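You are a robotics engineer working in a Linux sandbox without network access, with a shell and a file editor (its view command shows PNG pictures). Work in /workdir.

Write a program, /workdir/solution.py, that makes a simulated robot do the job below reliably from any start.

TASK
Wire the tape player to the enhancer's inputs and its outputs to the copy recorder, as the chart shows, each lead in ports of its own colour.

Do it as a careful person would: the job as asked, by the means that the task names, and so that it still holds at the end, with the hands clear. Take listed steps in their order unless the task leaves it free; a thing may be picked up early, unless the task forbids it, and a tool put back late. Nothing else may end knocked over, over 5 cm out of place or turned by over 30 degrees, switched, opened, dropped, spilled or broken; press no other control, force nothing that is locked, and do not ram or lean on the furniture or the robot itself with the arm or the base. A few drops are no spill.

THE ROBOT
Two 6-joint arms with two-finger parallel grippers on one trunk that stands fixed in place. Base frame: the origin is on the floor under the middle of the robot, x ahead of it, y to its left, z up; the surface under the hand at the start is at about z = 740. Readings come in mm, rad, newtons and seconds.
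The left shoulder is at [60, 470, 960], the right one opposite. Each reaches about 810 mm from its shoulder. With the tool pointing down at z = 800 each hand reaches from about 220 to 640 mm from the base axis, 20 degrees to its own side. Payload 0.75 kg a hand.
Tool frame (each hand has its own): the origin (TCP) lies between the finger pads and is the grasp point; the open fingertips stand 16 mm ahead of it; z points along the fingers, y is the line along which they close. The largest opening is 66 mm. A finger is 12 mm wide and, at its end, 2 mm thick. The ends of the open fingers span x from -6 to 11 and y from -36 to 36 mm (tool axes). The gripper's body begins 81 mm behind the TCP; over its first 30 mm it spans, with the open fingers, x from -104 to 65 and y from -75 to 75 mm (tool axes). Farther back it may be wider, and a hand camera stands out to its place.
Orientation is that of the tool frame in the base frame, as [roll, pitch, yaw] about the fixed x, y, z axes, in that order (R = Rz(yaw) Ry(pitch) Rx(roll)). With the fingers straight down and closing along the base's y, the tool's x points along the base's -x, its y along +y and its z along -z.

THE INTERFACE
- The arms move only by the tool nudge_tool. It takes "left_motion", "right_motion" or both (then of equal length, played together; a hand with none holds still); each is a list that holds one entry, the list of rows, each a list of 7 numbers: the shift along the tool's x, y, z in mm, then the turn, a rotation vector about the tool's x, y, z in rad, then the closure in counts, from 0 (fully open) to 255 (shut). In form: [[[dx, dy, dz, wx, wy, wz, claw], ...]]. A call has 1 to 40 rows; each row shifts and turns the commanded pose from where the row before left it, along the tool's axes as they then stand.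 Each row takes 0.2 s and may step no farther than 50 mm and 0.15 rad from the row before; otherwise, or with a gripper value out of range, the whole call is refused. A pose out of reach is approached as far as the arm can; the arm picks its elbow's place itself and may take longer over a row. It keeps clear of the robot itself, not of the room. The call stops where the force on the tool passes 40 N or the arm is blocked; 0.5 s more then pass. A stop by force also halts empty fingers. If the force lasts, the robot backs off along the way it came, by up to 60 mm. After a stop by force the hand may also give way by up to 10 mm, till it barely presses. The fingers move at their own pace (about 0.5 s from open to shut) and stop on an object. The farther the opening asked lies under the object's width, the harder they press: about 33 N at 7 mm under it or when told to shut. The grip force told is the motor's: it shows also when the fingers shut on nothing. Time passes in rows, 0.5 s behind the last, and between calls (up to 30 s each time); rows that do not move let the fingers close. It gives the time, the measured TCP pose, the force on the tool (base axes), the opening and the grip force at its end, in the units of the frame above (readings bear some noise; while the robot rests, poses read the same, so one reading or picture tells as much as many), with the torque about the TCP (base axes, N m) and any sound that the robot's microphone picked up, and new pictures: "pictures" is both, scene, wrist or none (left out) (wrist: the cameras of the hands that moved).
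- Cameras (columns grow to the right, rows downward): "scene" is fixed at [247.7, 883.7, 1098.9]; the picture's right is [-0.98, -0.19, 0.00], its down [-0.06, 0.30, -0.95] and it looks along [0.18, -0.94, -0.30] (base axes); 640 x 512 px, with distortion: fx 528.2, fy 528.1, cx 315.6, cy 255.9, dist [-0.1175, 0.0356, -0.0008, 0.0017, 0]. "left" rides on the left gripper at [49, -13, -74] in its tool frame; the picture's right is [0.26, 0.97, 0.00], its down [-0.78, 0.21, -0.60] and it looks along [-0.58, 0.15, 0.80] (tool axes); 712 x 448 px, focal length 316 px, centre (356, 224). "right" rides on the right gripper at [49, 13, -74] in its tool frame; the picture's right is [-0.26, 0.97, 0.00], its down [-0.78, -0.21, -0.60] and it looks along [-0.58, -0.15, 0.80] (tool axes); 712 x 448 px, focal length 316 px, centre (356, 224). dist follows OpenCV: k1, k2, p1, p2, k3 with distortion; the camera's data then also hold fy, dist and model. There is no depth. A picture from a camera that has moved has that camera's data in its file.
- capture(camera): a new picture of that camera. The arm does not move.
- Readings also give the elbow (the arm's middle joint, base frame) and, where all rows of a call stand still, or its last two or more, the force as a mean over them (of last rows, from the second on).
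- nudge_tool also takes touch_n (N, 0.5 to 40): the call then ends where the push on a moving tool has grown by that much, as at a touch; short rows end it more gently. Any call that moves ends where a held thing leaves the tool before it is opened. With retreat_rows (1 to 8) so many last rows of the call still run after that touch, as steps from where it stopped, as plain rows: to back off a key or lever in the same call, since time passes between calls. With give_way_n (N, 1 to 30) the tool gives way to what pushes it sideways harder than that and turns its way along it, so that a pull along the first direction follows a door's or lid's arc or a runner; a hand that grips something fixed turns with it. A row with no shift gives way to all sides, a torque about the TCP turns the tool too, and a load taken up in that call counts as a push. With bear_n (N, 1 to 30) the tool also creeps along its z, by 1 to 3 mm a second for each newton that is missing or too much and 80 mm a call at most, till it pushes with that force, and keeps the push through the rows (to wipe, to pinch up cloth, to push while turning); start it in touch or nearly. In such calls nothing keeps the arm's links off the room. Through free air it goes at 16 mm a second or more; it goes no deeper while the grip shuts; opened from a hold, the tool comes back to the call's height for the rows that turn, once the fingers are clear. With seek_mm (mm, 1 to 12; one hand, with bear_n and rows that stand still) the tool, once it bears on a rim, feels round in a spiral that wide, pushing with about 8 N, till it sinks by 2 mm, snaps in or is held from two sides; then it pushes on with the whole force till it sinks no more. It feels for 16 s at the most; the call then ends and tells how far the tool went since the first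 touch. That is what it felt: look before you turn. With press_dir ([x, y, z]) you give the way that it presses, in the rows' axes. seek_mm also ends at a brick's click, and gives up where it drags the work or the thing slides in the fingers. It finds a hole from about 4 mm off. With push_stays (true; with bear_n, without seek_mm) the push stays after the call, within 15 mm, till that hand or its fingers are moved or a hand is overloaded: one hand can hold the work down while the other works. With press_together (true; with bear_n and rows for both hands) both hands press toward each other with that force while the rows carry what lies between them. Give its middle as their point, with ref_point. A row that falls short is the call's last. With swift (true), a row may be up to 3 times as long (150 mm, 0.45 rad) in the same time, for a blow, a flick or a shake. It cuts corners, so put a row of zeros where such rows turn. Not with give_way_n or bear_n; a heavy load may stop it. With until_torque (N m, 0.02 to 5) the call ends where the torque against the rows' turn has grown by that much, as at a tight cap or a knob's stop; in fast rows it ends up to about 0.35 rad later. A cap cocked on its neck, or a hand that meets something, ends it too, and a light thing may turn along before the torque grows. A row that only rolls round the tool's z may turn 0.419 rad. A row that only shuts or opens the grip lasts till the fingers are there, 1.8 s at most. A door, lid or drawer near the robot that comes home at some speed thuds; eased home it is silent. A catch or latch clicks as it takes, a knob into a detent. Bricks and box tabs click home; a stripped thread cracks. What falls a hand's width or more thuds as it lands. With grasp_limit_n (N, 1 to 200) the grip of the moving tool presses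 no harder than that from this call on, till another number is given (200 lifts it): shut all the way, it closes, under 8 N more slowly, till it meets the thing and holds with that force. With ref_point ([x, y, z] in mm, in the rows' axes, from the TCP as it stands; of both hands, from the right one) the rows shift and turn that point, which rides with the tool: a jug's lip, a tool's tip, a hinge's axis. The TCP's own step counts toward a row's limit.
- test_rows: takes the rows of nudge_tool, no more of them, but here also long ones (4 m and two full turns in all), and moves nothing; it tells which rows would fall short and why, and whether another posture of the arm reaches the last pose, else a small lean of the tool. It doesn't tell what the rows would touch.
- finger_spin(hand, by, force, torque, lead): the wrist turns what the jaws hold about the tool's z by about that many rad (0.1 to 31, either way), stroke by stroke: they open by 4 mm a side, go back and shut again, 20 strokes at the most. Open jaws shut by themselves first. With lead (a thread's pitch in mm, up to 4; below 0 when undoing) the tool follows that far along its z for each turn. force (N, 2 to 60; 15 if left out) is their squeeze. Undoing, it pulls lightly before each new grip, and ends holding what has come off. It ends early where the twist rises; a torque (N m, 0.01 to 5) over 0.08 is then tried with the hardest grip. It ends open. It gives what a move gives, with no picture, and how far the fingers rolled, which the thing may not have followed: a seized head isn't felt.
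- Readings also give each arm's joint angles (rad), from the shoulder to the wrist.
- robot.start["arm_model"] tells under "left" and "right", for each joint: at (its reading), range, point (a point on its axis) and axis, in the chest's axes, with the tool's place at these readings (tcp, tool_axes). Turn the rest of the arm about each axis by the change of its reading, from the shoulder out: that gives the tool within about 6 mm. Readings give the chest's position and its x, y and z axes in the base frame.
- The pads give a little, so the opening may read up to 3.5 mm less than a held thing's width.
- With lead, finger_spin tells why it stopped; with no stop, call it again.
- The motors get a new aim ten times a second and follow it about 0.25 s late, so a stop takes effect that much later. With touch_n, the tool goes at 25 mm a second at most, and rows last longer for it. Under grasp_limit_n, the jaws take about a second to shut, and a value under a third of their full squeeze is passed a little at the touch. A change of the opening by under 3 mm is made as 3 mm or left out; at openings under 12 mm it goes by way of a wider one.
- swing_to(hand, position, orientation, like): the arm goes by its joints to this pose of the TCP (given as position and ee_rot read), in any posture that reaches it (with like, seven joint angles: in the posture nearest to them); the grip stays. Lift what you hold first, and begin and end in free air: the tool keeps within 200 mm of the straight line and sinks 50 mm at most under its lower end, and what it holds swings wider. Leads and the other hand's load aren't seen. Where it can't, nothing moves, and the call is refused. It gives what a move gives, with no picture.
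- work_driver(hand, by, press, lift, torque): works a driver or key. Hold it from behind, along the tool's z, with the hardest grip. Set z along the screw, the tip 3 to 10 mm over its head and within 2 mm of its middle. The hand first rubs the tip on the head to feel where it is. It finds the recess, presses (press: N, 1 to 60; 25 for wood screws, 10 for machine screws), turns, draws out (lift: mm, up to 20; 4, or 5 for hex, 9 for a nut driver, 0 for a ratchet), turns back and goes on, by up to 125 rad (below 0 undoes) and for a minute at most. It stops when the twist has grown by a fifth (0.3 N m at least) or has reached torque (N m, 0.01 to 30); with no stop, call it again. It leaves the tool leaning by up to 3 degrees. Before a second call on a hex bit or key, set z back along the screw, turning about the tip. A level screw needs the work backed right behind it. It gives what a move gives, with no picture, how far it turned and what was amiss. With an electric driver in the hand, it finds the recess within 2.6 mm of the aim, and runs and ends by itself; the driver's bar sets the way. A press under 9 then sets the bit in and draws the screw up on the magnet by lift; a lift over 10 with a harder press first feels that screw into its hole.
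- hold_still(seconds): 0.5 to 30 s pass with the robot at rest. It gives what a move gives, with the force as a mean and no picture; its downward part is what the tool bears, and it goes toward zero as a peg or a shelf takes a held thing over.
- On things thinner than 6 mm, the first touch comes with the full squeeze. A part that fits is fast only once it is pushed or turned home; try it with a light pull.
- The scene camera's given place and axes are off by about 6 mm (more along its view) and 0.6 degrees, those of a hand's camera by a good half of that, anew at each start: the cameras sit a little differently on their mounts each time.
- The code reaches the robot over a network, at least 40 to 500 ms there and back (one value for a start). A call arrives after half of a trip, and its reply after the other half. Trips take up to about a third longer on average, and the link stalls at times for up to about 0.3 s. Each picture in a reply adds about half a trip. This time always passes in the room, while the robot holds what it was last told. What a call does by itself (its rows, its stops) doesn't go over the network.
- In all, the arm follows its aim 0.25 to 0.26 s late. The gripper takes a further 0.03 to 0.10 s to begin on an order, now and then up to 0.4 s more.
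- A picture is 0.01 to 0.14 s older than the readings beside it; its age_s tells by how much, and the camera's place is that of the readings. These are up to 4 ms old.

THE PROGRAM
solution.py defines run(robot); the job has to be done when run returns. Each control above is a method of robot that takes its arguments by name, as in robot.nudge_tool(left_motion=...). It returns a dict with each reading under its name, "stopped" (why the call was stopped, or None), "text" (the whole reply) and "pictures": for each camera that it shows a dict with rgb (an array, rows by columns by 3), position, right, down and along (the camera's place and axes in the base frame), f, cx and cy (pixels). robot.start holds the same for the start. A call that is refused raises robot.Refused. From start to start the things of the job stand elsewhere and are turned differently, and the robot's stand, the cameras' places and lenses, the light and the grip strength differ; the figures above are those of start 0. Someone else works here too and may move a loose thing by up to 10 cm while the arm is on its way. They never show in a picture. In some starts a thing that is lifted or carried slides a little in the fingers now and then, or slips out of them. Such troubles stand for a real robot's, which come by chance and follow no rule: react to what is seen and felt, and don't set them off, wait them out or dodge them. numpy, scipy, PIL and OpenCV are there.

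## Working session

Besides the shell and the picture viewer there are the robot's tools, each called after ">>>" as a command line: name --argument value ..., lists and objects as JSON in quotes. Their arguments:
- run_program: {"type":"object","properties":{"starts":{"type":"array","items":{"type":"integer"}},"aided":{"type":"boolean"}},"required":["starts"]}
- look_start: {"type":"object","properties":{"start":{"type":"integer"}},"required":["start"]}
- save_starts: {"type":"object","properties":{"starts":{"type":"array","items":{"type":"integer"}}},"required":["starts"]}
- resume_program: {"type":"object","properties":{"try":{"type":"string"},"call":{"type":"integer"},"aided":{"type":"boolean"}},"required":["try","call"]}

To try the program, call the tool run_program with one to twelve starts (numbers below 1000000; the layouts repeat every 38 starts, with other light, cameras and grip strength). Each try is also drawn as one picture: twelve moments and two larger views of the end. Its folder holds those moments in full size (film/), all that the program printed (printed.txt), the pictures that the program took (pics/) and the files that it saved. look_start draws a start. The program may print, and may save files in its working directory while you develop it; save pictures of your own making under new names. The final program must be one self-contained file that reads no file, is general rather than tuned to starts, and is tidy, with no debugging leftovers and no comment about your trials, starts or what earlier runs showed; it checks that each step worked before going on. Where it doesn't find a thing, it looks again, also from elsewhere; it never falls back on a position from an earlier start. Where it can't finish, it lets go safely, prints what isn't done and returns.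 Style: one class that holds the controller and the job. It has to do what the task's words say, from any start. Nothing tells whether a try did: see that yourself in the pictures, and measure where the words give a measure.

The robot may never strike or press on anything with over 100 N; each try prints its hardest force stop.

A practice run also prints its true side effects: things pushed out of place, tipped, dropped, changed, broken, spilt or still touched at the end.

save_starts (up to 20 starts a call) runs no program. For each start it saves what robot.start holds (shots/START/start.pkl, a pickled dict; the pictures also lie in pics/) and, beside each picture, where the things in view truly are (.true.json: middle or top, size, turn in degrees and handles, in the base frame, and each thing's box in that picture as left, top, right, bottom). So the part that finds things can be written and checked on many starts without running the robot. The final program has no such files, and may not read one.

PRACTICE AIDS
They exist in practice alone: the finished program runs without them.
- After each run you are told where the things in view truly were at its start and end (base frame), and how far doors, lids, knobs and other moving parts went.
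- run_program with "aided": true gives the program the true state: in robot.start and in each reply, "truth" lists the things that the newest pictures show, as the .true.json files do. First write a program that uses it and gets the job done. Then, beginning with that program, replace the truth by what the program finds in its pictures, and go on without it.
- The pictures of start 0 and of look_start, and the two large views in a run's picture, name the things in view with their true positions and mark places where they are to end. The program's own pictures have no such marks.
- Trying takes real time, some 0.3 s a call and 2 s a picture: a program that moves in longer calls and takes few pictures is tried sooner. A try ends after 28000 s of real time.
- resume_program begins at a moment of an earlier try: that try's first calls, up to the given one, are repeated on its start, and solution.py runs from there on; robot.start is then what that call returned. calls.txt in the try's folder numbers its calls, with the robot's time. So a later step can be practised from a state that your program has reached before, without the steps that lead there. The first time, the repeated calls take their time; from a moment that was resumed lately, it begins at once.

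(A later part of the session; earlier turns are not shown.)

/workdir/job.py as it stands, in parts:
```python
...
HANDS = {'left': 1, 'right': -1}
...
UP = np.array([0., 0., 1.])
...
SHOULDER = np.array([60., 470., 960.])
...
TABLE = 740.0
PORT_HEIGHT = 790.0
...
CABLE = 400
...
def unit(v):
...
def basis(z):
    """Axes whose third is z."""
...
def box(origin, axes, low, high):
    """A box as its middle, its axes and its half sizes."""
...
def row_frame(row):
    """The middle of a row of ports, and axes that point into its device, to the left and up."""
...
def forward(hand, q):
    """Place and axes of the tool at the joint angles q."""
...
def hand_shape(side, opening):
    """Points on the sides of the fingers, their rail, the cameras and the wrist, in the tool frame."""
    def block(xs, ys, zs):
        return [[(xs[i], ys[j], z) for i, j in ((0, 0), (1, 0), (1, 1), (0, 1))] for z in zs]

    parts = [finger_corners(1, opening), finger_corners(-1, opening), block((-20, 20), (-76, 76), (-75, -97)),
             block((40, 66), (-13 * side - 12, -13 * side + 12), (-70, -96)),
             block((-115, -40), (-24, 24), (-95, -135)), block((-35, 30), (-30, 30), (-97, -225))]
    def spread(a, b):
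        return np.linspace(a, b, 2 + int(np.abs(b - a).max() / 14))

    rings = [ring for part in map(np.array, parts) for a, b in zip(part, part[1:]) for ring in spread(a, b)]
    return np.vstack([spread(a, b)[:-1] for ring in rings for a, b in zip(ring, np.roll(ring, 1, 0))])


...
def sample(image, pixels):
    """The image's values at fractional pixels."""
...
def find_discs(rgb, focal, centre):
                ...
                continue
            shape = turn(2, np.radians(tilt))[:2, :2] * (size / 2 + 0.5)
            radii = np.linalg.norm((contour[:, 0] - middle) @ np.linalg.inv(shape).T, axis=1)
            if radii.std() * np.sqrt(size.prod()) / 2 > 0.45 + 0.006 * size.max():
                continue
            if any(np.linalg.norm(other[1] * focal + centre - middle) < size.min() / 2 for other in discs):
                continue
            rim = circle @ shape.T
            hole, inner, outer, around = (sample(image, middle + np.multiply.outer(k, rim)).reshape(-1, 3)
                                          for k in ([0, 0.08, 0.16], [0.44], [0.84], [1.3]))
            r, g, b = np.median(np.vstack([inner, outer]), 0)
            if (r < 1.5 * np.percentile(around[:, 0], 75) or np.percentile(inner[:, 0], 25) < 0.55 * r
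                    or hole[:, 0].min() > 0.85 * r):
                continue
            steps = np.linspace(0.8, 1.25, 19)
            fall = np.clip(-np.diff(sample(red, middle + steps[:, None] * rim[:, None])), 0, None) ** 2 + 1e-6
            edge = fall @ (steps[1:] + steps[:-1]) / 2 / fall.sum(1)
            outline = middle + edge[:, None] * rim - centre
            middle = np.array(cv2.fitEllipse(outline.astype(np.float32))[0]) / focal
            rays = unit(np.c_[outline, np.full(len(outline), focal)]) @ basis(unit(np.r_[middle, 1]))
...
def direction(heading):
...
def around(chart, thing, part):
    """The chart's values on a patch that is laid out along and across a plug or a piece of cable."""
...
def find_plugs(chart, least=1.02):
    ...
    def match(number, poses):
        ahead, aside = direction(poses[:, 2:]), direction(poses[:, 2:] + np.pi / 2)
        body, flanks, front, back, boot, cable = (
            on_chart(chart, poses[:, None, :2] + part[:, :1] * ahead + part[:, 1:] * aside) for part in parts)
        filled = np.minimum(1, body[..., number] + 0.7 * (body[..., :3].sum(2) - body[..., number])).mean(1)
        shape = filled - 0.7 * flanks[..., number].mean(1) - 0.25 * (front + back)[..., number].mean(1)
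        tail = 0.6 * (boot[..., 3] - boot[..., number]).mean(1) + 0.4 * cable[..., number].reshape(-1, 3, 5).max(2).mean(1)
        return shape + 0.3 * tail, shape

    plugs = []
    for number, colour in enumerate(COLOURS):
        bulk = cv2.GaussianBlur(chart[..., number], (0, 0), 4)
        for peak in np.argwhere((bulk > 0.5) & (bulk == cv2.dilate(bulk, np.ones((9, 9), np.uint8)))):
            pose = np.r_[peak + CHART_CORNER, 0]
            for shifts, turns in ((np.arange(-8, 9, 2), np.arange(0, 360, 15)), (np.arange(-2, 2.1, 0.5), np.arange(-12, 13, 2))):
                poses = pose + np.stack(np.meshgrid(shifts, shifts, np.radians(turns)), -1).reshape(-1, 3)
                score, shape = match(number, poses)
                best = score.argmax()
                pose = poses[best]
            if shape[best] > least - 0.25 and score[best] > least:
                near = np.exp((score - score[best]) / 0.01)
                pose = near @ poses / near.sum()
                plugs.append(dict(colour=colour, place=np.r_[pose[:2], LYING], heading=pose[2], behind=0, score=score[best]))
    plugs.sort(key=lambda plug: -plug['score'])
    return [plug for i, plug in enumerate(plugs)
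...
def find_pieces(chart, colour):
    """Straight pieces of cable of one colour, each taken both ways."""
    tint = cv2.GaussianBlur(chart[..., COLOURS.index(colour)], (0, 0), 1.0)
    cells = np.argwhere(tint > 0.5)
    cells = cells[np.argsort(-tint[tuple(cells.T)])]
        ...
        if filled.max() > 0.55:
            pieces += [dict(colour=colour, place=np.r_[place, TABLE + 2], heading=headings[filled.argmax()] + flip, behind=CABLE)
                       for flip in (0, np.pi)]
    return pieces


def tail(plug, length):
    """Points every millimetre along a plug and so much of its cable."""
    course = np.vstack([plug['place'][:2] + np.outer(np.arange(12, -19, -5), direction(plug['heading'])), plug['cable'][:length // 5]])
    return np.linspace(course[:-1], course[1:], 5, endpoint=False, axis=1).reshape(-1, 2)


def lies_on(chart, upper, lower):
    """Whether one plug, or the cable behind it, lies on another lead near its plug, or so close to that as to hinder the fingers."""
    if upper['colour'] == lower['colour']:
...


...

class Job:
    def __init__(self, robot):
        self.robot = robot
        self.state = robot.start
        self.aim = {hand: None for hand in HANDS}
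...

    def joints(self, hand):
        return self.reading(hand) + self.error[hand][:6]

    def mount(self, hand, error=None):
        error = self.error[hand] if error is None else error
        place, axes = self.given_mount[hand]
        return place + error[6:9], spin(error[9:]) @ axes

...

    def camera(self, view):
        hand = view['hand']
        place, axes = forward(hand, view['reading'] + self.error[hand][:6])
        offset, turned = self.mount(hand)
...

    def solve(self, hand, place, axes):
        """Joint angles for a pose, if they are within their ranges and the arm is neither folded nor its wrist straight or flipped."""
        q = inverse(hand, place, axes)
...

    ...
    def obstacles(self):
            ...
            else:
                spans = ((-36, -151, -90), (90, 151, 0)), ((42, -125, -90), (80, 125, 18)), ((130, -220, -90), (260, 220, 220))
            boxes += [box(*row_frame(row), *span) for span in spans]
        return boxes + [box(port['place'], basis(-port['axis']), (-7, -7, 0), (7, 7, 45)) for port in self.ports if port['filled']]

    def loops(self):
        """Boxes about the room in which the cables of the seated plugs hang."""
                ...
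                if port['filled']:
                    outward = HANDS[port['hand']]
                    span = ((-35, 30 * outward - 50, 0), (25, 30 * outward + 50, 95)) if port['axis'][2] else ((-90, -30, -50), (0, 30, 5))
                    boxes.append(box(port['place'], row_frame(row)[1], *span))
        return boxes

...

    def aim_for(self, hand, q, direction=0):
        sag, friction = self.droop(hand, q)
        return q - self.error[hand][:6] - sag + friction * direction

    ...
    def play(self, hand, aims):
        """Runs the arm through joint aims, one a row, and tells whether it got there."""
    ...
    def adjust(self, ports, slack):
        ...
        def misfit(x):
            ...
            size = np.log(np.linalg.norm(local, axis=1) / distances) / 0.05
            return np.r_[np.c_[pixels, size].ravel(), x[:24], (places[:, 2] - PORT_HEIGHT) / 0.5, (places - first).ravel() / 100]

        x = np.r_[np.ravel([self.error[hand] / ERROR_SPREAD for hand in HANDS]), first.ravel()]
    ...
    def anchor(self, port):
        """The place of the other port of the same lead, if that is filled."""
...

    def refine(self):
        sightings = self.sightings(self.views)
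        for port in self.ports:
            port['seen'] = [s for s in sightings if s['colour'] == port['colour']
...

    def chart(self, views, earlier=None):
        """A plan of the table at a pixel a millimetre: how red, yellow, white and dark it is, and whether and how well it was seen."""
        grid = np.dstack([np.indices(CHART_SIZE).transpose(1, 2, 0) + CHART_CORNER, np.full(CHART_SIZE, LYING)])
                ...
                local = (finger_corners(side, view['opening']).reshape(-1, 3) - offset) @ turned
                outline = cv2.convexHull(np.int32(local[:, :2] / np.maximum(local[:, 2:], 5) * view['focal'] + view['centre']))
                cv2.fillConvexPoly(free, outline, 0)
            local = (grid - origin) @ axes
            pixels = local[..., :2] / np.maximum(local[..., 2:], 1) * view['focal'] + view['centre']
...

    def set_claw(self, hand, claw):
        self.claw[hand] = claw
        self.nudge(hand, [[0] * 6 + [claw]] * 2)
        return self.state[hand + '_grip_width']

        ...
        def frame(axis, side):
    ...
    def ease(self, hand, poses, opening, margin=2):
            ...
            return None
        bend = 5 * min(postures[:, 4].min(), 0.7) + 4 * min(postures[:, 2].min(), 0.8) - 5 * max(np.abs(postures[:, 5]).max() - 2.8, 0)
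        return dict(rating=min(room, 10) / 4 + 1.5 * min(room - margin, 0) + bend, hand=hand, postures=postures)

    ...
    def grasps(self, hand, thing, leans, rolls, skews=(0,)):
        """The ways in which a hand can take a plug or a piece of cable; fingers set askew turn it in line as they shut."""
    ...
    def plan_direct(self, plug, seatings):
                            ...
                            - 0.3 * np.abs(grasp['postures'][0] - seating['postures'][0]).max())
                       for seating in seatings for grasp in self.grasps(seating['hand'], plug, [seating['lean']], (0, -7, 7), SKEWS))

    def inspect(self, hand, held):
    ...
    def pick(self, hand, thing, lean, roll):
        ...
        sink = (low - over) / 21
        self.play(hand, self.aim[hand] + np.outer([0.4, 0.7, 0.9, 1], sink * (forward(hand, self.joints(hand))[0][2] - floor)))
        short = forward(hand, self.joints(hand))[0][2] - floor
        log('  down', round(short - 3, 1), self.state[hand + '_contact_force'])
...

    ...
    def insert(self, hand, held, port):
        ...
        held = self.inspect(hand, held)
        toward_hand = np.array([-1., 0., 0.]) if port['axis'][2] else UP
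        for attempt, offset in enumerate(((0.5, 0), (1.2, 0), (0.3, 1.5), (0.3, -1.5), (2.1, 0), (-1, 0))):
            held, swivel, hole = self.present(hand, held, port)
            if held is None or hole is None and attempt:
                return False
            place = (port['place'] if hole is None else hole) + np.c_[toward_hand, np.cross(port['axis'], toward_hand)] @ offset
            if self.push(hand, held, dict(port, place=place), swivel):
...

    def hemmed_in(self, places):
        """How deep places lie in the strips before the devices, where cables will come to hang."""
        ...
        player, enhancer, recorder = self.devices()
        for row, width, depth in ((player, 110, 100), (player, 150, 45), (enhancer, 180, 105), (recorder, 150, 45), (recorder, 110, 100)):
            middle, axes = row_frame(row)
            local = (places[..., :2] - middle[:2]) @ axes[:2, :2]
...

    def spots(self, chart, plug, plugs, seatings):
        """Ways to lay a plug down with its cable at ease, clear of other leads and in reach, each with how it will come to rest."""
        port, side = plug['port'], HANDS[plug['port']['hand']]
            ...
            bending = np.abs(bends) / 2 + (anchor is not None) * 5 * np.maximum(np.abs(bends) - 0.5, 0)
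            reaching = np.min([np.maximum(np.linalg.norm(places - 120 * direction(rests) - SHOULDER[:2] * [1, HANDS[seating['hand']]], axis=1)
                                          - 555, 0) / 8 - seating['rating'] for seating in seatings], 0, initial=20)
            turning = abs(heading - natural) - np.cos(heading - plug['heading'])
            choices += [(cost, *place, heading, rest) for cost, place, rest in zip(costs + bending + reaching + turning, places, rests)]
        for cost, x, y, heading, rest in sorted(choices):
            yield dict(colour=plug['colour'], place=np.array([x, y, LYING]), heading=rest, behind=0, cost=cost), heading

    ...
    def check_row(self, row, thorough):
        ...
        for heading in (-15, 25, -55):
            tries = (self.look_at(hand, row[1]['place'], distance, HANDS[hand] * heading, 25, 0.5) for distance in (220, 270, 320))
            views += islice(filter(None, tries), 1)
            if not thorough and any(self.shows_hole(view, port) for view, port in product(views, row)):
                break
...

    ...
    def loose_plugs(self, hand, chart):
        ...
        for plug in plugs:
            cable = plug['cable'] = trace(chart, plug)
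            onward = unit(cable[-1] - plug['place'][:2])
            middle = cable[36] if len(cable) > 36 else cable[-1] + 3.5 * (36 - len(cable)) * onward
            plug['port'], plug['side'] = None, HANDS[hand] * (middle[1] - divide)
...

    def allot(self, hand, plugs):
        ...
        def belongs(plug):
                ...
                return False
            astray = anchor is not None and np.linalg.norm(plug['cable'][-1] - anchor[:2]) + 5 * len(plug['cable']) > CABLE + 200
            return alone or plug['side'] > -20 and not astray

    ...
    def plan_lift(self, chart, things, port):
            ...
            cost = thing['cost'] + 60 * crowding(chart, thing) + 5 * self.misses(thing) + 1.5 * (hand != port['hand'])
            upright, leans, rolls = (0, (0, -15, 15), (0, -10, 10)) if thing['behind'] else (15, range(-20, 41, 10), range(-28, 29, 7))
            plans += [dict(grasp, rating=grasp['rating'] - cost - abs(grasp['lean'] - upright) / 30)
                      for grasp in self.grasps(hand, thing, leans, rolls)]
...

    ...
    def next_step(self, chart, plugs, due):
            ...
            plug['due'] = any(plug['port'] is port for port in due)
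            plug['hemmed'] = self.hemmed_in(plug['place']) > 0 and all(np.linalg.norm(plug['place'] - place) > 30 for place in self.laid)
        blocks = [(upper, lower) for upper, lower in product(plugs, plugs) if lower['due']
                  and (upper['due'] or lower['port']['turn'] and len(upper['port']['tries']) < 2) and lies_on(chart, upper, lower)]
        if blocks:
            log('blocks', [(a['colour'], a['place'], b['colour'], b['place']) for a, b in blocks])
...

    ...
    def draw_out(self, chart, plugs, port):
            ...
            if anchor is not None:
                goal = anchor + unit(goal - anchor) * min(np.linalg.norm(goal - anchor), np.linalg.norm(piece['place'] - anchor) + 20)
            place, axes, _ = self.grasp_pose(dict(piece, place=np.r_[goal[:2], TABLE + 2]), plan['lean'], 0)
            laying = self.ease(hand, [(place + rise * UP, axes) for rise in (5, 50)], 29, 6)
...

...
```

```bash
cd /workdir && cat > ed30.py <<'E'
s=open('job.py').read()
def rep(a,b):
    global s
    assert s.count(a)==1,(s.count(a),a)
    s=s.replace(a,b)
rep("hole, inner, outer, around = (sample(image, middle + np.multiply.outer(k, rim)).reshape(-1, 3)\n                                          for k","hole, inner, outer, panel = (sample(image, middle + np.multiply.outer(k, rim)).reshape(-1, 3)\n                                         for k")
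rep("np.percentile(around[:, 0], 75)","np.percentile(panel[:, 0], 75)")
rep("""        tail = 0.6 * (boot[..., 3] - boot[..., number]).mean(1) + 0.4 * cable[..., number].reshape(-1, 3, 5).max(2).mean(1)
        return shape + 0.3 * tail, shape""","""        rear = 0.6 * (boot[..., 3] - boot[..., number]).mean(1) + 0.4 * cable[..., number].reshape(-1, 3, 5).max(2).mean(1)
        return shape + 0.3 * rear, shape""")
rep("""    def aim_for(self, hand, q, direction=0):
""","""    def aim_for(self, hand, q, sense=0):
        \"\"\"The aim that brings the joints to rest at q when they come there turning in the given senses.\"\"\"
""")
rep("friction * direction","friction * sense")
rep("""            for shifts, turns in ((np.arange(-8, 9, 2), np.arange(0, 360, 15)), (np.arange(-2, 2.1, 0.5), np.arange(-12, 13, 2))):
""","""            for shifts, turns in ((np.arange(-8, 9, 2), np.arange(0, 360, 15)),
                                  (np.arange(-2, 2.1, 0.5), np.arange(-12, 13, 2))):
""")
rep("""            pieces += [dict(colour=colour, place=np.r_[place, TABLE + 2], heading=headings[filled.argmax()] + flip, behind=CABLE)
                       for flip in (0, np.pi)]
""","""            pieces += [dict(colour=colour, place=np.r_[place, TABLE + 2], heading=heading, behind=CABLE)
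                       for heading in headings[filled.argmax()] + np.array([0, np.pi])]
""")
rep("""    course = np.vstack([plug['place'][:2] + np.outer(np.arange(12, -19, -5), direction(plug['heading'])), plug['cable'][:length // 5]])
""","""    body = plug['place'][:2] + np.outer(np.arange(12, -19, -5), direction(plug['heading']))
    course = np.vstack([body, plug['cable'][:length // 5]])
""")
rep("Whether one plug, or the cable behind it, lies on another lead near its plug, or so close to that as to hinder the fingers.",
    "Whether a plug or its cable lies on another lead near that one's plug, or close enough to hinder the fingers.")
rep("Joint angles for a pose, if they are within their ranges and the arm is neither folded nor its wrist straight or flipped.",
    "Joint angles for a pose, unless they are out of range, the arm is folded or its wrist is straight or flipped.")
rep("""                spans = ((-36, -151, -90), (90, 151, 0)), ((42, -125, -90), (80, 125, 18)), ((130, -220, -90), (260, 220, 220))
""","""                spans = (((-36, -151, -90), (90, 151, 0)), ((42, -125, -90), (80, 125, 18)),
                         ((130, -220, -90), (260, 220, 220)))
""")
rep("""        return boxes + [box(port['place'], basis(-port['axis']), (-7, -7, 0), (7, 7, 45)) for port in self.ports if port['filled']]
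""","""        return boxes + [box(port['place'], basis(-port['axis']), (-7, -7, 0), (7, 7, 45))
                        for port in self.ports if port['filled']]
""")
rep("""                    outward = HANDS[port['hand']]
                    span = ((-35, 30 * outward - 50, 0), (25, 30 * outward + 50, 95)) if port['axis'][2] else ((-90, -30, -50), (0, 30, 5))
                    boxes.append(box(port['place'], row_frame(row)[1], *span))
""","""                    outward = 30 * HANDS[port['hand']]
                    above, before = ((-35, outward - 50, 0), (25, outward + 50, 95)), ((-90, -30, -50), (0, 30, 5))
                    boxes.append(box(port['place'], row_frame(row)[1], *(above if port['axis'][2] else before)))
""")
rep("""            return np.r_[np.c_[pixels, size].ravel(), x[:24], (places[:, 2] - PORT_HEIGHT) / 0.5, (places - first).ravel() / 100]
""","""            height = (places[:, 2] - PORT_HEIGHT) / 0.5
            return np.r_[np.c_[pixels, size].ravel(), x[:24], height, (places - first).ravel() / 100]
""")
rep("A plan of the table at a pixel a millimetre: how red, yellow, white and dark it is, and whether and how well it was seen.",
    "A plan of the table in millimetres: how red, yellow, white and dark it is, and whether and how well it was seen.")
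rep("""                outline = cv2.convexHull(np.int32(local[:, :2] / np.maximum(local[:, 2:], 5) * view['focal'] + view['centre']))
                cv2.fillConvexPoly(free, outline, 0)
""","""                outline = local[:, :2] / np.maximum(local[:, 2:], 5) * view['focal'] + view['centre']
                cv2.fillConvexPoly(free, cv2.convexHull(np.int32(outline)), 0)
""")
rep("""        bend = 5 * min(postures[:, 4].min(), 0.7) + 4 * min(postures[:, 2].min(), 0.8) - 5 * max(np.abs(postures[:, 5]).max() - 2.8, 0)
""","""        bend = (5 * min(postures[:, 4].min(), 0.7) + 4 * min(postures[:, 2].min(), 0.8)
                - 5 * max(np.abs(postures[:, 5]).max() - 2.8, 0))
""")
rep("""                       for seating in seatings for grasp in self.grasps(""","""                       for seating in seatings
                       for grasp in self.grasps(""")
rep("""        self.play(hand, self.aim[hand] + np.outer([0.4, 0.7, 0.9, 1], sink * (forward(hand, self.joints(hand))[0][2] - floor)))
""","""        drop = forward(hand, self.joints(hand))[0][2] - floor
        self.play(hand, self.aim[hand] + np.outer([0.4, 0.7, 0.9, 1], sink * drop))
""")
rep("""        toward_hand = np.array([-1., 0., 0.]) if port['axis'][2] else UP
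""","""        toward_hand = np.array([-1., 0., 0.]) if port['axis'][2] else UP
        face = np.c_[toward_hand, np.cross(port['axis'], toward_hand)]
""")
rep("np.c_[toward_hand, np.cross(port['axis'], toward_hand)] @ offset","face @ offset")
rep("""((player, 110, 100), (player, 150, 45), (enhancer, 180, 105), (recorder, 150, 45), (recorder, 110, 100)):""",
    """((player, 110, 100), (player, 150, 45), (enhancer, 180, 105),
                                  (recorder, 150, 45), (recorder, 110, 100)):""")
rep("Ways to lay a plug down with its cable at ease, clear of other leads and in reach, each with how it will come to rest.",
    "Ways to lay a plug down with its cable at ease, clear of other leads and in reach, and how it will come to rest.")
rep("""            reaching = np.min([np.maximum(np.linalg.norm(places - 120 * direction(rests) - SHOULDER[:2] * [1, HANDS[seating['hand']]], axis=1)
                                          - 555, 0) / 8 - seating['rating'] for seating in seatings], 0, initial=20)
""","""            spans = {hand: np.linalg.norm(places - 120 * direction(rests) - SHOULDER[:2] * [1, sign], axis=1)
                     for hand, sign in HANDS.items()}
            reaching = np.min([np.maximum(spans[seating['hand']] - 555, 0) / 8 - seating['rating'] for seating in seatings],
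                              0, initial=20)
""")
rep("""            choices += [(cost, *place, heading, rest) for cost, place, rest in zip(costs + bending + reaching + turning, places, rests)]
""","""            choices += [(cost, *place, heading, rest)
                        for cost, place, rest in zip(costs + bending + reaching + turning, places, rests)]
""")
rep("""HANDS[hand] * heading, 25, 0.5) for distance in (220, 270, 320))
""","""HANDS[hand] * heading, 25, 0.5)
                     for distance in (220, 270, 320))
""")
rep("""            astray = anchor is not None and np.linalg.norm(plug['cable'][-1] - anchor[:2]) + 5 * len(plug['cable']) > CABLE + 200
""","""            cable = plug['cable']
            astray = anchor is not None and np.linalg.norm(cable[-1] - anchor[:2]) + 5 * len(cable) > CABLE + 200
""")
rep("""            upright, leans, rolls = (0, (0, -15, 15), (0, -10, 10)) if thing['behind'] else (15, range(-20, 41, 10), range(-28, 29, 7))
""","""            upright, leans, rolls = ((0, (0, -15, 15), (0, -10, 10)) if thing['behind']
                                     else (15, range(-20, 41, 10), range(-28, 29, 7)))
""")
rep("""            plug['hemmed'] = self.hemmed_in(plug['place']) > 0 and all(np.linalg.norm(plug['place'] - place) > 30 for place in self.laid)
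""","""            laid = any(np.linalg.norm(plug['place'] - place) <= 30 for place in self.laid)
            plug['hemmed'] = self.hemmed_in(plug['place']) > 0 and not laid
""")
rep("""len(upper['port']['tries']) < 2) and lies_on(chart, upper, lower)]""","""len(upper['port']['tries']) < 2)
                  and lies_on(chart, upper, lower)]""")
rep("""                goal = anchor + unit(goal - anchor) * min(np.linalg.norm(goal - anchor), np.linalg.norm(piece['place'] - anchor) + 20)
""","""                slack = np.linalg.norm(piece['place'] - anchor) + 20
                goal = anchor + unit(goal - anchor) * min(np.linalg.norm(goal - anchor), slack)
""")
rep("""    def joints(self, hand):
""","""    def joints(self, hand):
        \"\"\"The joint angles as read, corrected by the calibration.\"\"\"
""")
rep("""    def mount(self, hand, error=None):
""","""    def mount(self, hand, error=None):
        \"\"\"The calibrated place and axes of a hand's camera in the tool frame.\"\"\"
""")
rep("""    def camera(self, view):
""","""    def camera(self, view):
        \"\"\"The place and axes from which a picture was taken.\"\"\"
""")
rep("""    def refine(self):
""","""    def refine(self):
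        \"\"\"Fits the calibration and the ports anew to all pictures so far.\"\"\"
""")
rep("""    def set_claw(self, hand, claw):
""","""    def set_claw(self, hand, claw):
        \"\"\"Moves the fingers and tells the opening at which they stop.\"\"\"
""")
rep("""class Job:
""","""class Job:
    \"\"\"Controls the arms, finds the ports and the leads, and plugs each lead in.\"\"\"

""")
rep("""block((-35, 30), (-30, 30), (-97, -225))]
    def spread(a, b):
        return np.linspace(a, b, 2 + int(np.abs(b - a).max() / 14))

""","""block((-35, 30), (-30, 30), (-97, -225))]
""")
rep("""for z in zs]

""","""for z in zs]

    def spread(a, b):
        return np.linspace(a, b, 2 + int(np.abs(b - a).max() / 14))

""")
open('job.py','w').write(s)
E
python3 ed30.py && cp job.py old/job_v30.py && python3 fin.py && python3 -m py_compile solution.py && python3 lint.py | grep -v nodoc | head; awk 'length>126' solution.py | wc -l; tail -32 solution.py; md5sum solution.py; cp solution.py old/final_v30.py
```

```text
unused top ['run']
droop unused {'self'}
shift_to unused {'self'}
cluster unused {'self'}
grasp_pose unused {'self'}
seat_pose unused {'self'}

key/kw above; key/kw borderMode; key/kw camera; key/kw default; key/kw earlier; key/kw endpoint; key/kw error; key/kw initial; key/kw keepdims; key/kw key; key/kw least; key/kw like; key/kw margin; key/kw orientation; key/kw pace; key/kw return_index; key/kw sense; key/kw skews; 
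0
            if not due:
                return
            chart, plugs = self.find_leads(hand)
            step = self.next_step(chart, [plug for plug in plugs if plug['port']], due)
            if step:
                self.take_step(step, chart, plugs)
            else:
                self.draw_out(chart, plugs, min(due, key=lambda port: len(port['tries'])))

    def run(self):
        """Does the job, clears the hands and tells what is not done."""
        try:
            if self.survey_ports():
                nearer_first = sorted(HANDS, key=lambda hand: -HANDS[hand] * self.on_table(hand, 0, 0)[1])
                for most_steps, hand in product((18, 8), nearer_first):
                    if hand in self.unchecked or not all(port['filled'] for port in self.ports if port['hand'] == hand):
                        self.wire(hand, most_steps)
        except Exception as trouble:
            print('The work was broken off:', repr(trouble))
        if self.working and self.claw[self.working] == SHUT:
            self.release(self.working, *self.source)
        self.park()
        if not self.ports:
            print('Not done: the ports were not found, and no lead is plugged in.')
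        for name, row in zip(ROWS, self.rows):
            for port in row:
                if not port['filled']:
                    print(f"Not done: the {port['colour']} port of {name} is empty.")


def run(robot):
    Job(robot).run()
9d2c1879500b9f106cb335bd11568ef4  solution.py
```

>>> run_program --starts '[114,115,116,117,118,119,120,121,122,123,124,125]' --aided false

```text
start 114: the program ran to its end; ended at 1355 s after 788 calls; force stops 0; side effects: none; picture: runs/030_start114/film.png
truly, at the start (base frame, mm): red lead middle [351.0, 226.0, 742.0]; red plug middle [350.0, 399.0, 746.0], turned 165.0 degrees; red plug middle [337.0, 52.0, 746.0], turned 166.0 degrees; yellow lead middle [467.0, 239.0, 743.0]; yellow plug middle [502.0, 406.0, 746.0], turned 169.0 degrees; yellow plug middle [416.0, 72.0, 746.0], turned 177.0 degrees; white lead middle [462.0, 213.0, 743.0]; white plug middle [431.0, 380.0, 746.0], turned -1.0 degrees; white plug middle [495.0, 40.0, 746.0], turned -177.0 degrees; white lead middle [324.0, -284.0, 742.0]; white plug middle [321.0, -110.0, 746.0], turned 11.0 degrees; white plug middle [314.0, -458.0, 746.0], turned 11.0 degrees; red lead middle [390.0, -225.0, 743.0]; red plug middle [399.0, -50.0, 746.0], turned 7.0 degrees; red plug middle [368.0, -397.0, 746.0], turned -7.0 degrees; yellow lead middle [464.0, -177.0, 742.0]
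truly, at the end (base frame, mm): red lead middle [526.0, 105.0, 817.0]; red plug middle [536.0, 215.0, 790.0], turned 87.0 degrees; red plug middle [561.0, -15.0, 801.0], turned -157.0 degrees; yellow lead middle [516.0, 165.0, 805.0]; yellow plug middle [536.0, 305.0, 790.0], turned 89.0 degrees; yellow plug middle [561.0, 30.0, 801.0], turned 175.0 degrees; white lead middle [520.0, 158.0, 806.0]; white plug middle [537.0, 260.0, 790.0], turned 89.0 degrees; white plug middle [562.0, 75.0, 801.0], turned 173.0 degrees; white lead middle [510.0, -273.0, 816.0]; white plug middle [560.0, -165.0, 801.0], turned -4.0 degrees; white plug middle [514.0, -388.0, 790.0], turned 88.0 degrees; red lead middle [513.0, -210.0, 810.0]; red plug middle [560.0, -120.0, 801.0], turned -9.0 degrees; red plug middle [517.0, -298.0, 790.0], turned 88.0 degrees; yellow lead middle [509.0, -206.0, 807.0]

start 115: the program ran to its end; ended at 1177 s after 684 calls; force stops 0; side effects: none; picture: runs/030_start115/film.png
truly, at the start (base frame, mm): red lead middle [335.0, 204.0, 744.0]; red plug middle [324.0, 377.0, 746.0], turned 169.0 degrees; red plug middle [334.0, 29.0, 746.0], turned 134.0 degrees; yellow lead middle [406.0, 146.0, 743.0]; yellow plug middle [379.0, 315.0, 747.0], turned -171.0 degrees; yellow plug middle [421.0, -30.0, 746.0], turned 176.0 degrees; white lead middle [474.0, 170.0, 742.0]; white plug middle [459.0, 343.0, 746.0], turned 161.0 degrees; white plug middle [472.0, -5.0, 746.0], turned 173.0 degrees; white lead middle [347.0, -313.0, 742.0]; white plug middle [335.0, -138.0, 746.0], turned 13.0 degrees; white plug middle [346.0, -486.0, 746.0], turned 14.0 degrees; red lead middle [400.0, -315.0, 742.0]; red plug middle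 [376.0, -142.0, 746.0], turned 18.0 degrees; red plug middle [412.0, -489.0, 746.0], turned 18.0 degrees; yellow lead middle [487.0, -335.0, 742.0]
truly, at the end (base frame, mm): red lead middle [529.0, 54.0, 806.0]; red plug middle [579.0, -73.0, 801.0], turned 119.0 degrees; yellow lead middle [519.0, 108.0, 801.0]; yellow plug middle [572.0, -28.0, 801.0], turned 180.0 degrees; white lead middle [524.0, 93.0, 817.0]; white plug middle [565.0, 16.0, 801.0], turned 176.0 degrees; white lead middle [515.0, -319.0, 811.0]; white plug middle [602.0, -221.0, 801.0], turned -8.0 degrees; white plug middle [529.0, -439.0, 790.0], turned 89.0 degrees; red lead middle [539.0, -261.0, 806.0]; red plug middle [595.0, -177.0, 801.0], turned -16.0 degrees; yellow lead middle [524.0, -257.0, 811.0]; yellow plug middle [588.0, -132.0, 801.0], turned 0.0 degrees; yellow plug middle [530.0, -394.0, 790.0], turned 89.0 degrees; copy recorder middle [651.0, -397.0, 792.0], turned -91.0 degrees

start 116: the program ran to its end; ended at 1201 s after 710 calls; force stops 0; side effects: none; picture: runs/030_start116/film.png
truly, at the start (base frame, mm): red lead middle [286.0, 350.0, 742.0]; red plug middle [276.0, 523.0, 746.0], turned 168.0 degrees; red plug middle [282.0, 175.0, 746.0], turned 169.0 degrees; yellow lead middle [408.0, 286.0, 744.0]; yellow plug middle [357.0, 451.0, 746.0], turned -167.0 degrees; yellow plug middle [443.0, 114.0, 746.0], turned 178.0 degrees; white lead middle [470.0, 356.0, 743.0]; white plug middle [464.0, 528.0, 746.0], turned 158.0 degrees; white plug middle [459.0, 180.0, 746.0], turned 172.0 degrees; white lead middle [302.0, -145.0, 742.0]; white plug middle [286.0, 29.0, 746.0], turned 15.0 degrees; white plug middle [303.0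, -319.0, 746.0], turned 15.0 degrees; red lead middle [342.0, -89.0, 745.0]; red plug middle [239.0, 74.0, 746.0], turned 27.0 degrees; red plug middle [351.0, -256.0, 746.0], turned 21.0 degrees; yellow lead middle [372.0, -95.0, 742.0]
truly, at the end (base frame, mm): red lead middle [489.0, 201.0, 814.0]; red plug middle [478.0, 313.0, 790.0], turned 91.0 degrees; red plug middle [549.0, 94.0, 801.0], turned -174.0 degrees; yellow lead middle [485.0, 280.0, 806.0]; yellow plug middle [476.0, 403.0, 790.0], turned 91.0 degrees; yellow plug middle [548.0, 139.0, 801.0], turned -51.0 degrees; white lead middle [489.0, 273.0, 805.0]; white plug middle [477.0, 358.0, 790.0], turned 91.0 degrees; white plug middle [546.0, 184.0, 801.0], turned -169.0 degrees; white lead middle [483.0, -159.0, 814.0]; white plug middle [554.0, -56.0, 801.0], turned -1.0 degrees; white plug middle [470.0, -274.0, 790.0], turned 87.0 degrees; red lead middle [504.0, -89.0, 803.0]; red plug middle [553.0, -11.0, 801.0], turned 4.0 degrees; red plug middle [476.0, -185.0, 790.0], turned 87.0 degrees; yellow lead middle [473.0, -87.0, 802.0]

start 117: the program ran to its end; ended at 1354 s after 730 calls; force stops 0; side effects: none; picture: runs/030_start117/film.png
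truly, at the start (base frame, mm): red lead middle [301.0, 164.0, 742.0]; red plug middle [294.0, 337.0, 746.0], turned 167.0 degrees; red plug middle [293.0, -11.0, 746.0], turned 168.0 degrees; yellow lead middle [407.0, 105.0, 742.0]; yellow plug middle [409.0, 278.0, 746.0], turned 161.0 degrees; yellow plug middle [389.0, -69.0, 746.0], turned 166.0 degrees; white lead middle [490.0, 145.0, 742.0]; white plug middle [497.0, 326.0, 746.0], turned 154.0 degrees; white plug middle [467.0, -21.0, 746.0], turned 169.0 degrees; white lead middle [355.0, -269.0, 744.0]; white plug middle [357.0, -93.0, 746.0], turned 168.0 degrees; white plug middle [324.0, -437.0, 746.0], turned 169.0 degrees; red lead middle [350.0, -267.0, 743.0]; red plug middle [314.0, -87.0, 746.0], turned 19.0 degrees; red plug middle [404.0, -440.0, 746.0], turned 36.0 degrees; yellow lead middle [428.0, -302.0, 742.0]
truly, at the end (base frame, mm): red lead middle [516.0, 49.0, 815.0]; red plug middle [537.0, 165.0, 790.0], turned 89.0 degrees; red plug middle [548.0, -64.0, 801.0], turned 157.0 degrees; yellow lead middle [509.0, 116.0, 809.0]; yellow plug middle [537.0, 255.0, 790.0], turned 90.0 degrees; yellow plug middle [545.0, -19.0, 801.0], turned 175.0 degrees; white lead middle [525.0, 93.0, 813.0]; white plug middle [537.0, 210.0, 790.0], turned 89.0 degrees; white plug middle [541.0, 25.0, 801.0], turned -178.0 degrees; white lead middle [505.0, -318.0, 804.0]; white plug middle [560.0, -214.0, 801.0], turned -24.0 degrees; white plug middle [537.0, -435.0, 790.0], turned 91.0 degrees; red lead middle [520.0, -262.0, 812.0]; red plug middle [556.0, -169.0, 801.0], turned -1.0 degrees; red plug middle [537.0, -345.0, 790.0], turned 91.0 degrees; yellow lead middle [515.0, -259.0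, 805.0]

start 118: the program ran to its end; ended at 2813 s after 1301 calls; force stops 0; side effects: none; picture: runs/030_start118/film.png
truly, at the start (base frame, mm): red lead middle [244.0, 311.0, 742.0]; red plug middle [256.0, 484.0, 746.0], turned 161.0 degrees; red plug middle [217.0, 138.0, 746.0], turned 162.0 degrees; yellow lead middle [307.0, 254.0, 742.0]; yellow plug middle [316.0, 427.0, 746.0], turned 159.0 degrees; yellow plug middle [282.0, 80.0, 746.0], turned 164.0 degrees; white lead middle [416.0, 305.0, 742.0]; white plug middle [416.0, 478.0, 746.0], turned 159.0 degrees; white plug middle [398.0, 131.0, 746.0], turned 169.0 degrees; white lead middle [213.0, -218.0, 742.0]; red lead middle [281.0, -167.0, 743.0]; red plug middle [284.0, 6.0, 746.0], turned 13.0 degrees; red plug middle [250.0, -336.0, 746.0], turned -11.0 degrees; yellow lead middle [369.0, -191.0, 742.0]; yellow plug middle [362.0, -16.0, 746.0], turned 14.0 degrees; yellow plug middle [363.0, -364.0, 746.0], turned 9.0 degrees
truly, at the end (base frame, mm): red lead middle [343.0, 217.0, 757.0]; red plug middle [430.0, 262.0, 790.0], turned 87.0 degrees; red plug middle [205.0, 264.0, 747.0], turned 74.0 degrees; yellow lead middle [432.0, 219.0, 806.0]; yellow plug middle [434.0, 352.0, 790.0], turned 87.0 degrees; yellow plug middle [483.0, 85.0, 801.0], turned -179.0 degrees; white lead middle [439.0, 210.0, 812.0]; white plug middle [432.0, 307.0, 790.0], turned 87.0 degrees; white plug middle [483.0, 130.0, 801.0], turned -176.0 degrees; white lead middle [426.0, -214.0, 818.0]; white plug middle [483.0, -110.0, 801.0], turned 25.0 degrees; white plug middle [428.0, -326.0, 790.0], turned 91.0 degrees; red lead middle [426.0, -153.0, 810.0]; red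 plug middle [483.0, -65.0, 801.0], turned 4.0 degrees; red plug middle [426.0, -236.0, 790.0], turned 93.0 degrees; yellow lead middle [424.0, -149.0, 809.0]
Not done: the red port of the enhancer's inputs is empty.

start 119: the program ran to its end; ended at 1531 s after 782 calls; force stops 0; side effects: none; picture: runs/030_start119/film.png
truly, at the start (base frame, mm): red lead middle [237.0, 218.0, 742.0]; red plug middle [202.0, 388.0, 746.0], turned 176.0 degrees; red plug middle [260.0, 45.0, 746.0], turned 175.0 degrees; yellow lead middle [246.0, 187.0, 743.0]; yellow plug middle [296.0, 351.0, 746.0], turned 152.0 degrees; yellow plug middle [189.0, 20.0, 746.0], turned 47.0 degrees; white lead middle [344.0, 275.0, 742.0]; white plug middle [302.0, 443.0, 746.0], turned 172.0 degrees; white plug middle [369.0, 101.0, 746.0], turned -178.0 degrees; white lead middle [224.0, -207.0, 742.0]; white plug middle [232.0, -32.0, 746.0], turned 9.0 degrees; white plug middle [204.0, -379.0, 746.0], turned 8.0 degrees; red lead middle [304.0, -141.0, 742.0]; red plug middle [319.0, 33.0, 746.0], turned 6.0 degrees; red plug middle [275.0, -313.0, 746.0], turned 2.0 degrees; yellow lead middle [389.0, -206.0, 742.0]
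truly, at the end (base frame, mm): red lead middle [404.0, 156.0, 797.0]; red plug middle [425.0, 262.0, 790.0], turned -84.0 degrees; red plug middle [458.0, 30.0, 801.0], turned 44.0 degrees; yellow lead middle [404.0, 211.0, 807.0]; yellow plug middle [416.0, 351.0, 790.0], turned 96.0 degrees; yellow plug middle [459.0, 75.0, 801.0], turned 177.0 degrees; white lead middle [428.0, 207.0, 810.0]; white plug middle [420.0, 307.0, 790.0], turned 95.0 degrees; white plug middle [460.0, 120.0, 801.0], turned -170.0 degrees; white lead middle [389.0, -218.0, 808.0]; white plug middle [455.0, -121.0, 801.0], turned 14.0 degrees; white plug middle [423.0, -333.0, 790.0], turned 88.0 degrees; red lead middle [418.0, -159.0, 802.0]; red plug middle [456.0, -75.0, 801.0], turned 6.0 degrees; red plug middle [425.0, -243.0, 790.0], turned 92.0 degrees; yellow lead middle [410.0, -169.0, 805.0]

start 120: the program ran to its end; ended at 952 s after 531 calls; force stops 0; side effects: none; picture: runs/030_start120/film.png
truly, at the start (base frame, mm): red lead middle [241.0, 237.0, 742.0]; red plug middle [226.0, 410.0, 746.0], turned 170.0 degrees; red plug middle [243.0, 62.0, 746.0], turned 171.0 degrees; yellow lead middle [337.0, 306.0, 742.0]; yellow plug middle [339.0, 479.0, 746.0], turned 161.0 degrees; yellow plug middle [320.0, 132.0, 746.0], turned 166.0 degrees; white lead middle [397.0, 266.0, 742.0]; white plug middle [400.0, 439.0, 746.0], turned 158.0 degrees; white plug middle [377.0, 92.0, 746.0], turned 168.0 degrees; white lead middle [268.0, -205.0, 744.0]; white plug middle [271.0, -36.0, 746.0], turned -6.0 degrees; white plug middle [271.0, -376.0, 746.0], turned 7.0 degrees; red lead middle [324.0, -139.0, 743.0]; red plug middle [313.0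, 29.0, 746.0], turned 26.0 degrees; red plug middle [333.0, -303.0, 747.0], turned 9.0 degrees; yellow lead middle [406.0, -163.0, 742.0]
truly, at the end (base frame, mm): red lead middle [468.0, 210.0, 824.0]; red plug middle [487.0, 315.0, 790.0], turned 90.0 degrees; red plug middle [512.0, 96.0, 801.0], turned -82.0 degrees; yellow lead middle [464.0, 270.0, 805.0]; yellow plug middle [486.0, 405.0, 790.0], turned 89.0 degrees; yellow plug middle [518.0, 141.0, 801.0], turned -171.0 degrees; white lead middle [492.0, 269.0, 805.0]; white plug middle [487.0, 360.0, 790.0], turned 90.0 degrees; white plug middle [524.0, 185.0, 801.0], turned -174.0 degrees; white lead middle [459.0, -164.0, 806.0]; white plug middle [487.0, -285.0, 790.0], turned 89.0 degrees; red lead middle [469.0, -103.0, 806.0]; red plug middle [487.0, -195.0, 790.0], turned 90.0 degrees; yellow lead middle [463.0, -104.0, 813.0]; yellow plug middle [505.0, 36.0, 801.0], turned -5.0 degrees; yellow plug middle [487.0, -240.0, 790.0], turned 92.0 degrees

start 121: the program ran to its end; ended at 1392 s after 743 calls; force stops 0; side effects: none; picture: runs/030_start121/film.png
truly, at the start (base frame, mm): red lead middle [341.0, 278.0, 747.0]; red plug middle [392.0, 445.0, 746.0], turned 144.0 degrees; red plug middle [269.0, 119.0, 747.0], turned -156.0 degrees; yellow lead middle [325.0, 168.0, 742.0]; yellow plug middle [354.0, 338.0, 746.0], turned 77.0 degrees; yellow plug middle [281.0, -2.0, 746.0], turned 157.0 degrees; white lead middle [386.0, 151.0, 742.0]; white plug middle [389.0, 324.0, 746.0], turned 145.0 degrees; white plug middle [366.0, -23.0, 746.0], turned 167.0 degrees; white lead middle [270.0, -257.0, 742.0]; white plug middle [269.0, -82.0, 746.0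], turned 9.0 degrees; white plug middle [257.0, -430.0, 746.0], turned 10.0 degrees; red lead middle [458.0, -201.0, 743.0]; red plug middle [447.0, -25.0, 746.0], turned 12.0 degrees; red plug middle [457.0, -378.0, 747.0], turned -134.0 degrees; yellow lead middle [442.0, -283.0, 743.0]
truly, at the end (base frame, mm): red lead middle [482.0, 95.0, 819.0]; red plug middle [475.0, 209.0, 790.0], turned 95.0 degrees; red plug middle [524.0, -5.0, 801.0], turned -170.0 degrees; yellow lead middle [456.0, 165.0, 801.0]; yellow plug middle [465.0, 298.0, 790.0], turned 96.0 degrees; yellow plug middle [526.0, 40.0, 801.0], turned -171.0 degrees; white lead middle [466.0, 155.0, 803.0]; white plug middle [470.0, 254.0, 790.0], turned 95.0 degrees; white plug middle [528.0, 84.0, 801.0], turned 176.0 degrees; white lead middle [465.0, -270.0, 808.0]; white plug middle [517.0, -155.0, 801.0], turned -6.0 degrees; white plug middle [480.0, -390.0, 790.0], turned 92.0 degrees; red lead middle [464.0, -210.0, 806.0]; red plug middle [520.0, -110.0, 801.0], turned -8.0 degrees; red plug middle [477.0, -300.0, 790.0], turned 93.0 degrees; yellow lead middle [460.0, -221.0, 807.0]

start 122: the program ran to its end; ended at 1228 s after 710 calls; force stops 0; side effects: none; picture: runs/030_start122/film.png
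truly, at the start (base frame, mm): red lead middle [263.0, 95.0, 742.0]; red plug middle [285.0, 267.0, 746.0], turned 157.0 degrees; red plug middle [227.0, -76.0, 746.0], turned 158.0 degrees; yellow lead middle [324.0, 158.0, 744.0]; yellow plug middle [338.0, 331.0, 746.0], turned 156.0 degrees; yellow plug middle [296.0, -14.0, 746.0], turned -6.0 degrees; white lead middle [463.0, 134.0, 742.0]; white plug middle [465.0, 310.0, 746.0], turned 109.0 degrees; white plug middle [461.0, -38.0, 746.0], turned 172.0 degrees; white lead middle [337.0, -171.0, 744.0]; white plug middle [369.0, 2.0, 746.0], turned -1.0 degrees; white plug middle [290.0, -339.0, 746.0], turned -14.0 degrees; red lead middle [312.0, -264.0, 743.0]; red plug middle [296.0, -91.0, 747.0], turned -1.0 degrees; red plug middle [315.0, -437.0, 746.0], turned 20.0 degrees; yellow lead middle [403.0, -269.0, 742.0]
truly, at the end (base frame, mm): red lead middle [478.0, 103.0, 815.0]; red plug middle [528.0, -6.0, 801.0], turned -170.0 degrees; yellow lead middle [482.0, 172.0, 816.0]; yellow plug middle [487.0, 305.0, 790.0], turned 90.0 degrees; yellow plug middle [528.0, 40.0, 801.0], turned -179.0 degrees; white lead middle [490.0, 165.0, 809.0]; white plug middle [487.0, 260.0, 790.0], turned 89.0 degrees; white plug middle [528.0, 84.0, 801.0], turned 178.0 degrees; white lead middle [473.0, -267.0, 815.0]; white plug middle [526.0, -156.0, 801.0], turned -7.0 degrees; white plug middle [474.0, -384.0, 790.0], turned 88.0 degrees; red lead middle [476.0, -205.0, 807.0]; red plug middle [526.0, -111.0, 801.0], turned -7.0 degrees; red plug middle [477.0, -295.0, 790.0], turned 89.0 degrees; yellow lead middle [473.0, -200.0, 806.0]; yellow plug middle [527.0, -66.0, 801.0], turned -3.0 degrees

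start 123: the program ran to its end; ended at 1112 s after 608 calls; force stops 0; side effects: none; picture: runs/030_start123/film.png
truly, at the start (base frame, mm): red lead middle [314.0, 21.0, 742.0]; red plug middle [321.0, 194.0, 746.0], turned 162.0 degrees; red plug middle [292.0, -152.0, 746.0], turned 164.0 degrees; yellow lead middle [449.0, 109.0, 744.0]; yellow plug middle [395.0, 273.0, 746.0], turned 100.0 degrees; yellow plug middle [515.0, -58.0, 746.0], turned -156.0 degrees; white lead middle [483.0, 126.0, 743.0]; white plug middle [506.0, 298.0, 746.0], turned 144.0 degrees; white plug middle [455.0, -44.0, 746.0], turned 165.0 degrees; white lead middle [350.0, -316.0, 742.0]; white plug middle [326.0, -143.0, 746.0], turned 20.0 degrees; white plug middle [361.0, -489.0, 746.0], turned 21.0 degrees; red lead middle [415.0, -226.0, 745.0]; red plug middle [397.0, -57.0, 746.0], turned 20.0 degrees; red plug middle [395.0, -389.0, 747.0], turned -32.0 degrees; yellow lead middle [460.0, -295.0, 742.0]
truly, at the end (base frame, mm): red lead middle [536.0, 50.0, 812.0]; red plug middle [583.0, -60.0, 801.0], turned 151.0 degrees; yellow lead middle [526.0, 123.0, 807.0]; yellow plug middle [583.0, -15.0, 801.0], turned -74.0 degrees; white lead middle [528.0, 121.0, 805.0]; white plug middle [583.0, 30.0, 801.0], turned -174.0 degrees; white lead middle [528.0, -325.0, 831.0]; white plug middle [530.0, -440.0, 790.0], turned -86.0 degrees; red lead middle [523.0, -262.0, 812.0]; red plug middle [583.0, -165.0, 801.0], turned -11.0 degrees; yellow lead middle [522.0, -256.0, 810.0]; yellow plug middle [583.0, -120.0, 801.0], turned 1.0 degrees; yellow plug middle [526.0, -396.0, 790.0], turned 95.0 degrees; copy recorder middle [647.0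, -386.0, 792.0], turned -86.0 degrees

start 124: the program ran to its end; ended at 1008 s after 583 calls; force stops 0; side effects: none; picture: runs/030_start124/film.png
truly, at the start (base frame, mm): red lead middle [258.0, 114.0, 742.0]; red plug middle [241.0, 287.0, 746.0], turned 170.0 degrees; red plug middle [261.0, -61.0, 746.0], turned 172.0 degrees; yellow lead middle [371.0, 137.0, 743.0]; yellow plug middle [361.0, 305.0, 746.0], turned 161.0 degrees; yellow plug middle [371.0, -32.0, 746.0], turned -177.0 degrees; white lead middle [417.0, 69.0, 743.0]; white plug middle [407.0, 248.0, 747.0], turned -179.0 degrees; white plug middle [422.0, -110.0, 746.0], turned 173.0 degrees; white lead middle [274.0, -316.0, 742.0]; white plug middle [306.0, -144.0, 746.0], turned -2.0 degrees; white plug middle [229.0, -483.0, 746.0], turned -1.0 degrees; red lead middle [356.0, -314.0, 742.0]; red plug middle [364.0, -139.0, 746.0], turned 11.0 degrees; red plug middle [338.0, -486.0, 746.0], turned 8.0 degrees; yellow lead middle [443.0, -375.0, 742.0]
truly, at the end (base frame, mm): red lead middle [469.0, 2.0, 820.0]; red plug middle [482.0, 110.0, 790.0], turned -89.0 degrees; red plug middle [507.0, -119.0, 801.0], turned -95.0 degrees; yellow lead middle [462.0, 61.0, 803.0]; yellow plug middle [484.0, 199.0, 790.0], turned 84.0 degrees; yellow plug middle [503.0, -74.0, 801.0], turned 160.0 degrees; white lead middle [453.0, 62.0, 802.0]; white plug middle [483.0, 155.0, 790.0], turned 88.0 degrees; white plug middle [499.0, -29.0, 801.0], turned -175.0 degrees; white lead middle [468.0, -373.0, 823.0]; white plug middle [520.0, -269.0, 801.0], turned -10.0 degrees; white plug middle [487.0, -485.0, 790.0], turned -90.0 degrees; red lead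 middle [474.0, -311.0, 809.0]; red plug middle [516.0, -224.0, 801.0], turned -17.0 degrees; red plug middle [486.0, -395.0, 790.0], turned 90.0 degrees; yellow lead middle [470.0, -312.0, 808.0]

start 125: the program ran to its end; ended at 974 s after 528 calls; force stops 0; side effects: none; picture: runs/030_start125/film.png
truly, at the start (base frame, mm): red lead middle [297.0, 277.0, 742.0]; red plug middle [306.0, 450.0, 746.0], turned 162.0 degrees; red plug middle [274.0, 103.0, 746.0], turned 163.0 degrees; yellow lead middle [394.0, 300.0, 742.0]; yellow plug middle [408.0, 472.0, 746.0], turned 157.0 degrees; yellow plug middle [364.0, 127.0, 746.0], turned 162.0 degrees; white lead middle [458.0, 250.0, 742.0]; white plug middle [480.0, 421.0, 746.0], turned 152.0 degrees; white plug middle [418.0, 79.0, 746.0], turned 161.0 degrees; white lead middle [341.0, -133.0, 742.0]; white plug middle [321.0, 41.0, 746.0], turned 16.0 degrees; white plug middle [347.0, -306.0, 746.0], turned 16.0 degrees; red lead middle [389.0, -156.0, 742.0]; red plug middle [370.0, 18.0, 746.0], turned 16.0 degrees; red plug middle [393.0, -329.0, 746.0], turned 16.0 degrees; yellow lead middle [481.0, -170.0, 742.0]
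truly, at the end (base frame, mm): red lead middle [530.0, 201.0, 813.0]; red plug middle [529.0, 313.0, 790.0], turned 93.0 degrees; red plug middle [582.0, 96.0, 801.0], turned -177.0 degrees; yellow lead middle [522.0, 268.0, 807.0]; yellow plug middle [523.0, 402.0, 790.0], turned 93.0 degrees; yellow plug middle [580.0, 141.0, 801.0], turned -170.0 degrees; white lead middle [534.0, 261.0, 819.0]; white plug middle [526.0, 358.0, 790.0], turned 93.0 degrees; white plug middle [578.0, 186.0, 801.0], turned -162.0 degrees; white lead middle [532.0, -163.0, 817.0]; white plug middle [590.0, -54.0, 801.0], turned 10.0 degrees; white plug middle [534.0, -277.0, 790.0], turned 92.0 degrees; red lead middle [531.0, -102.0, 810.0]; red plug middle [588.0, -9.0, 801.0], turned 1.0 degrees; red plug middle [531.0, -187.0, 790.0], turned 96.0 degrees; yellow lead middle [528.0, -97.0, 808.0]
```

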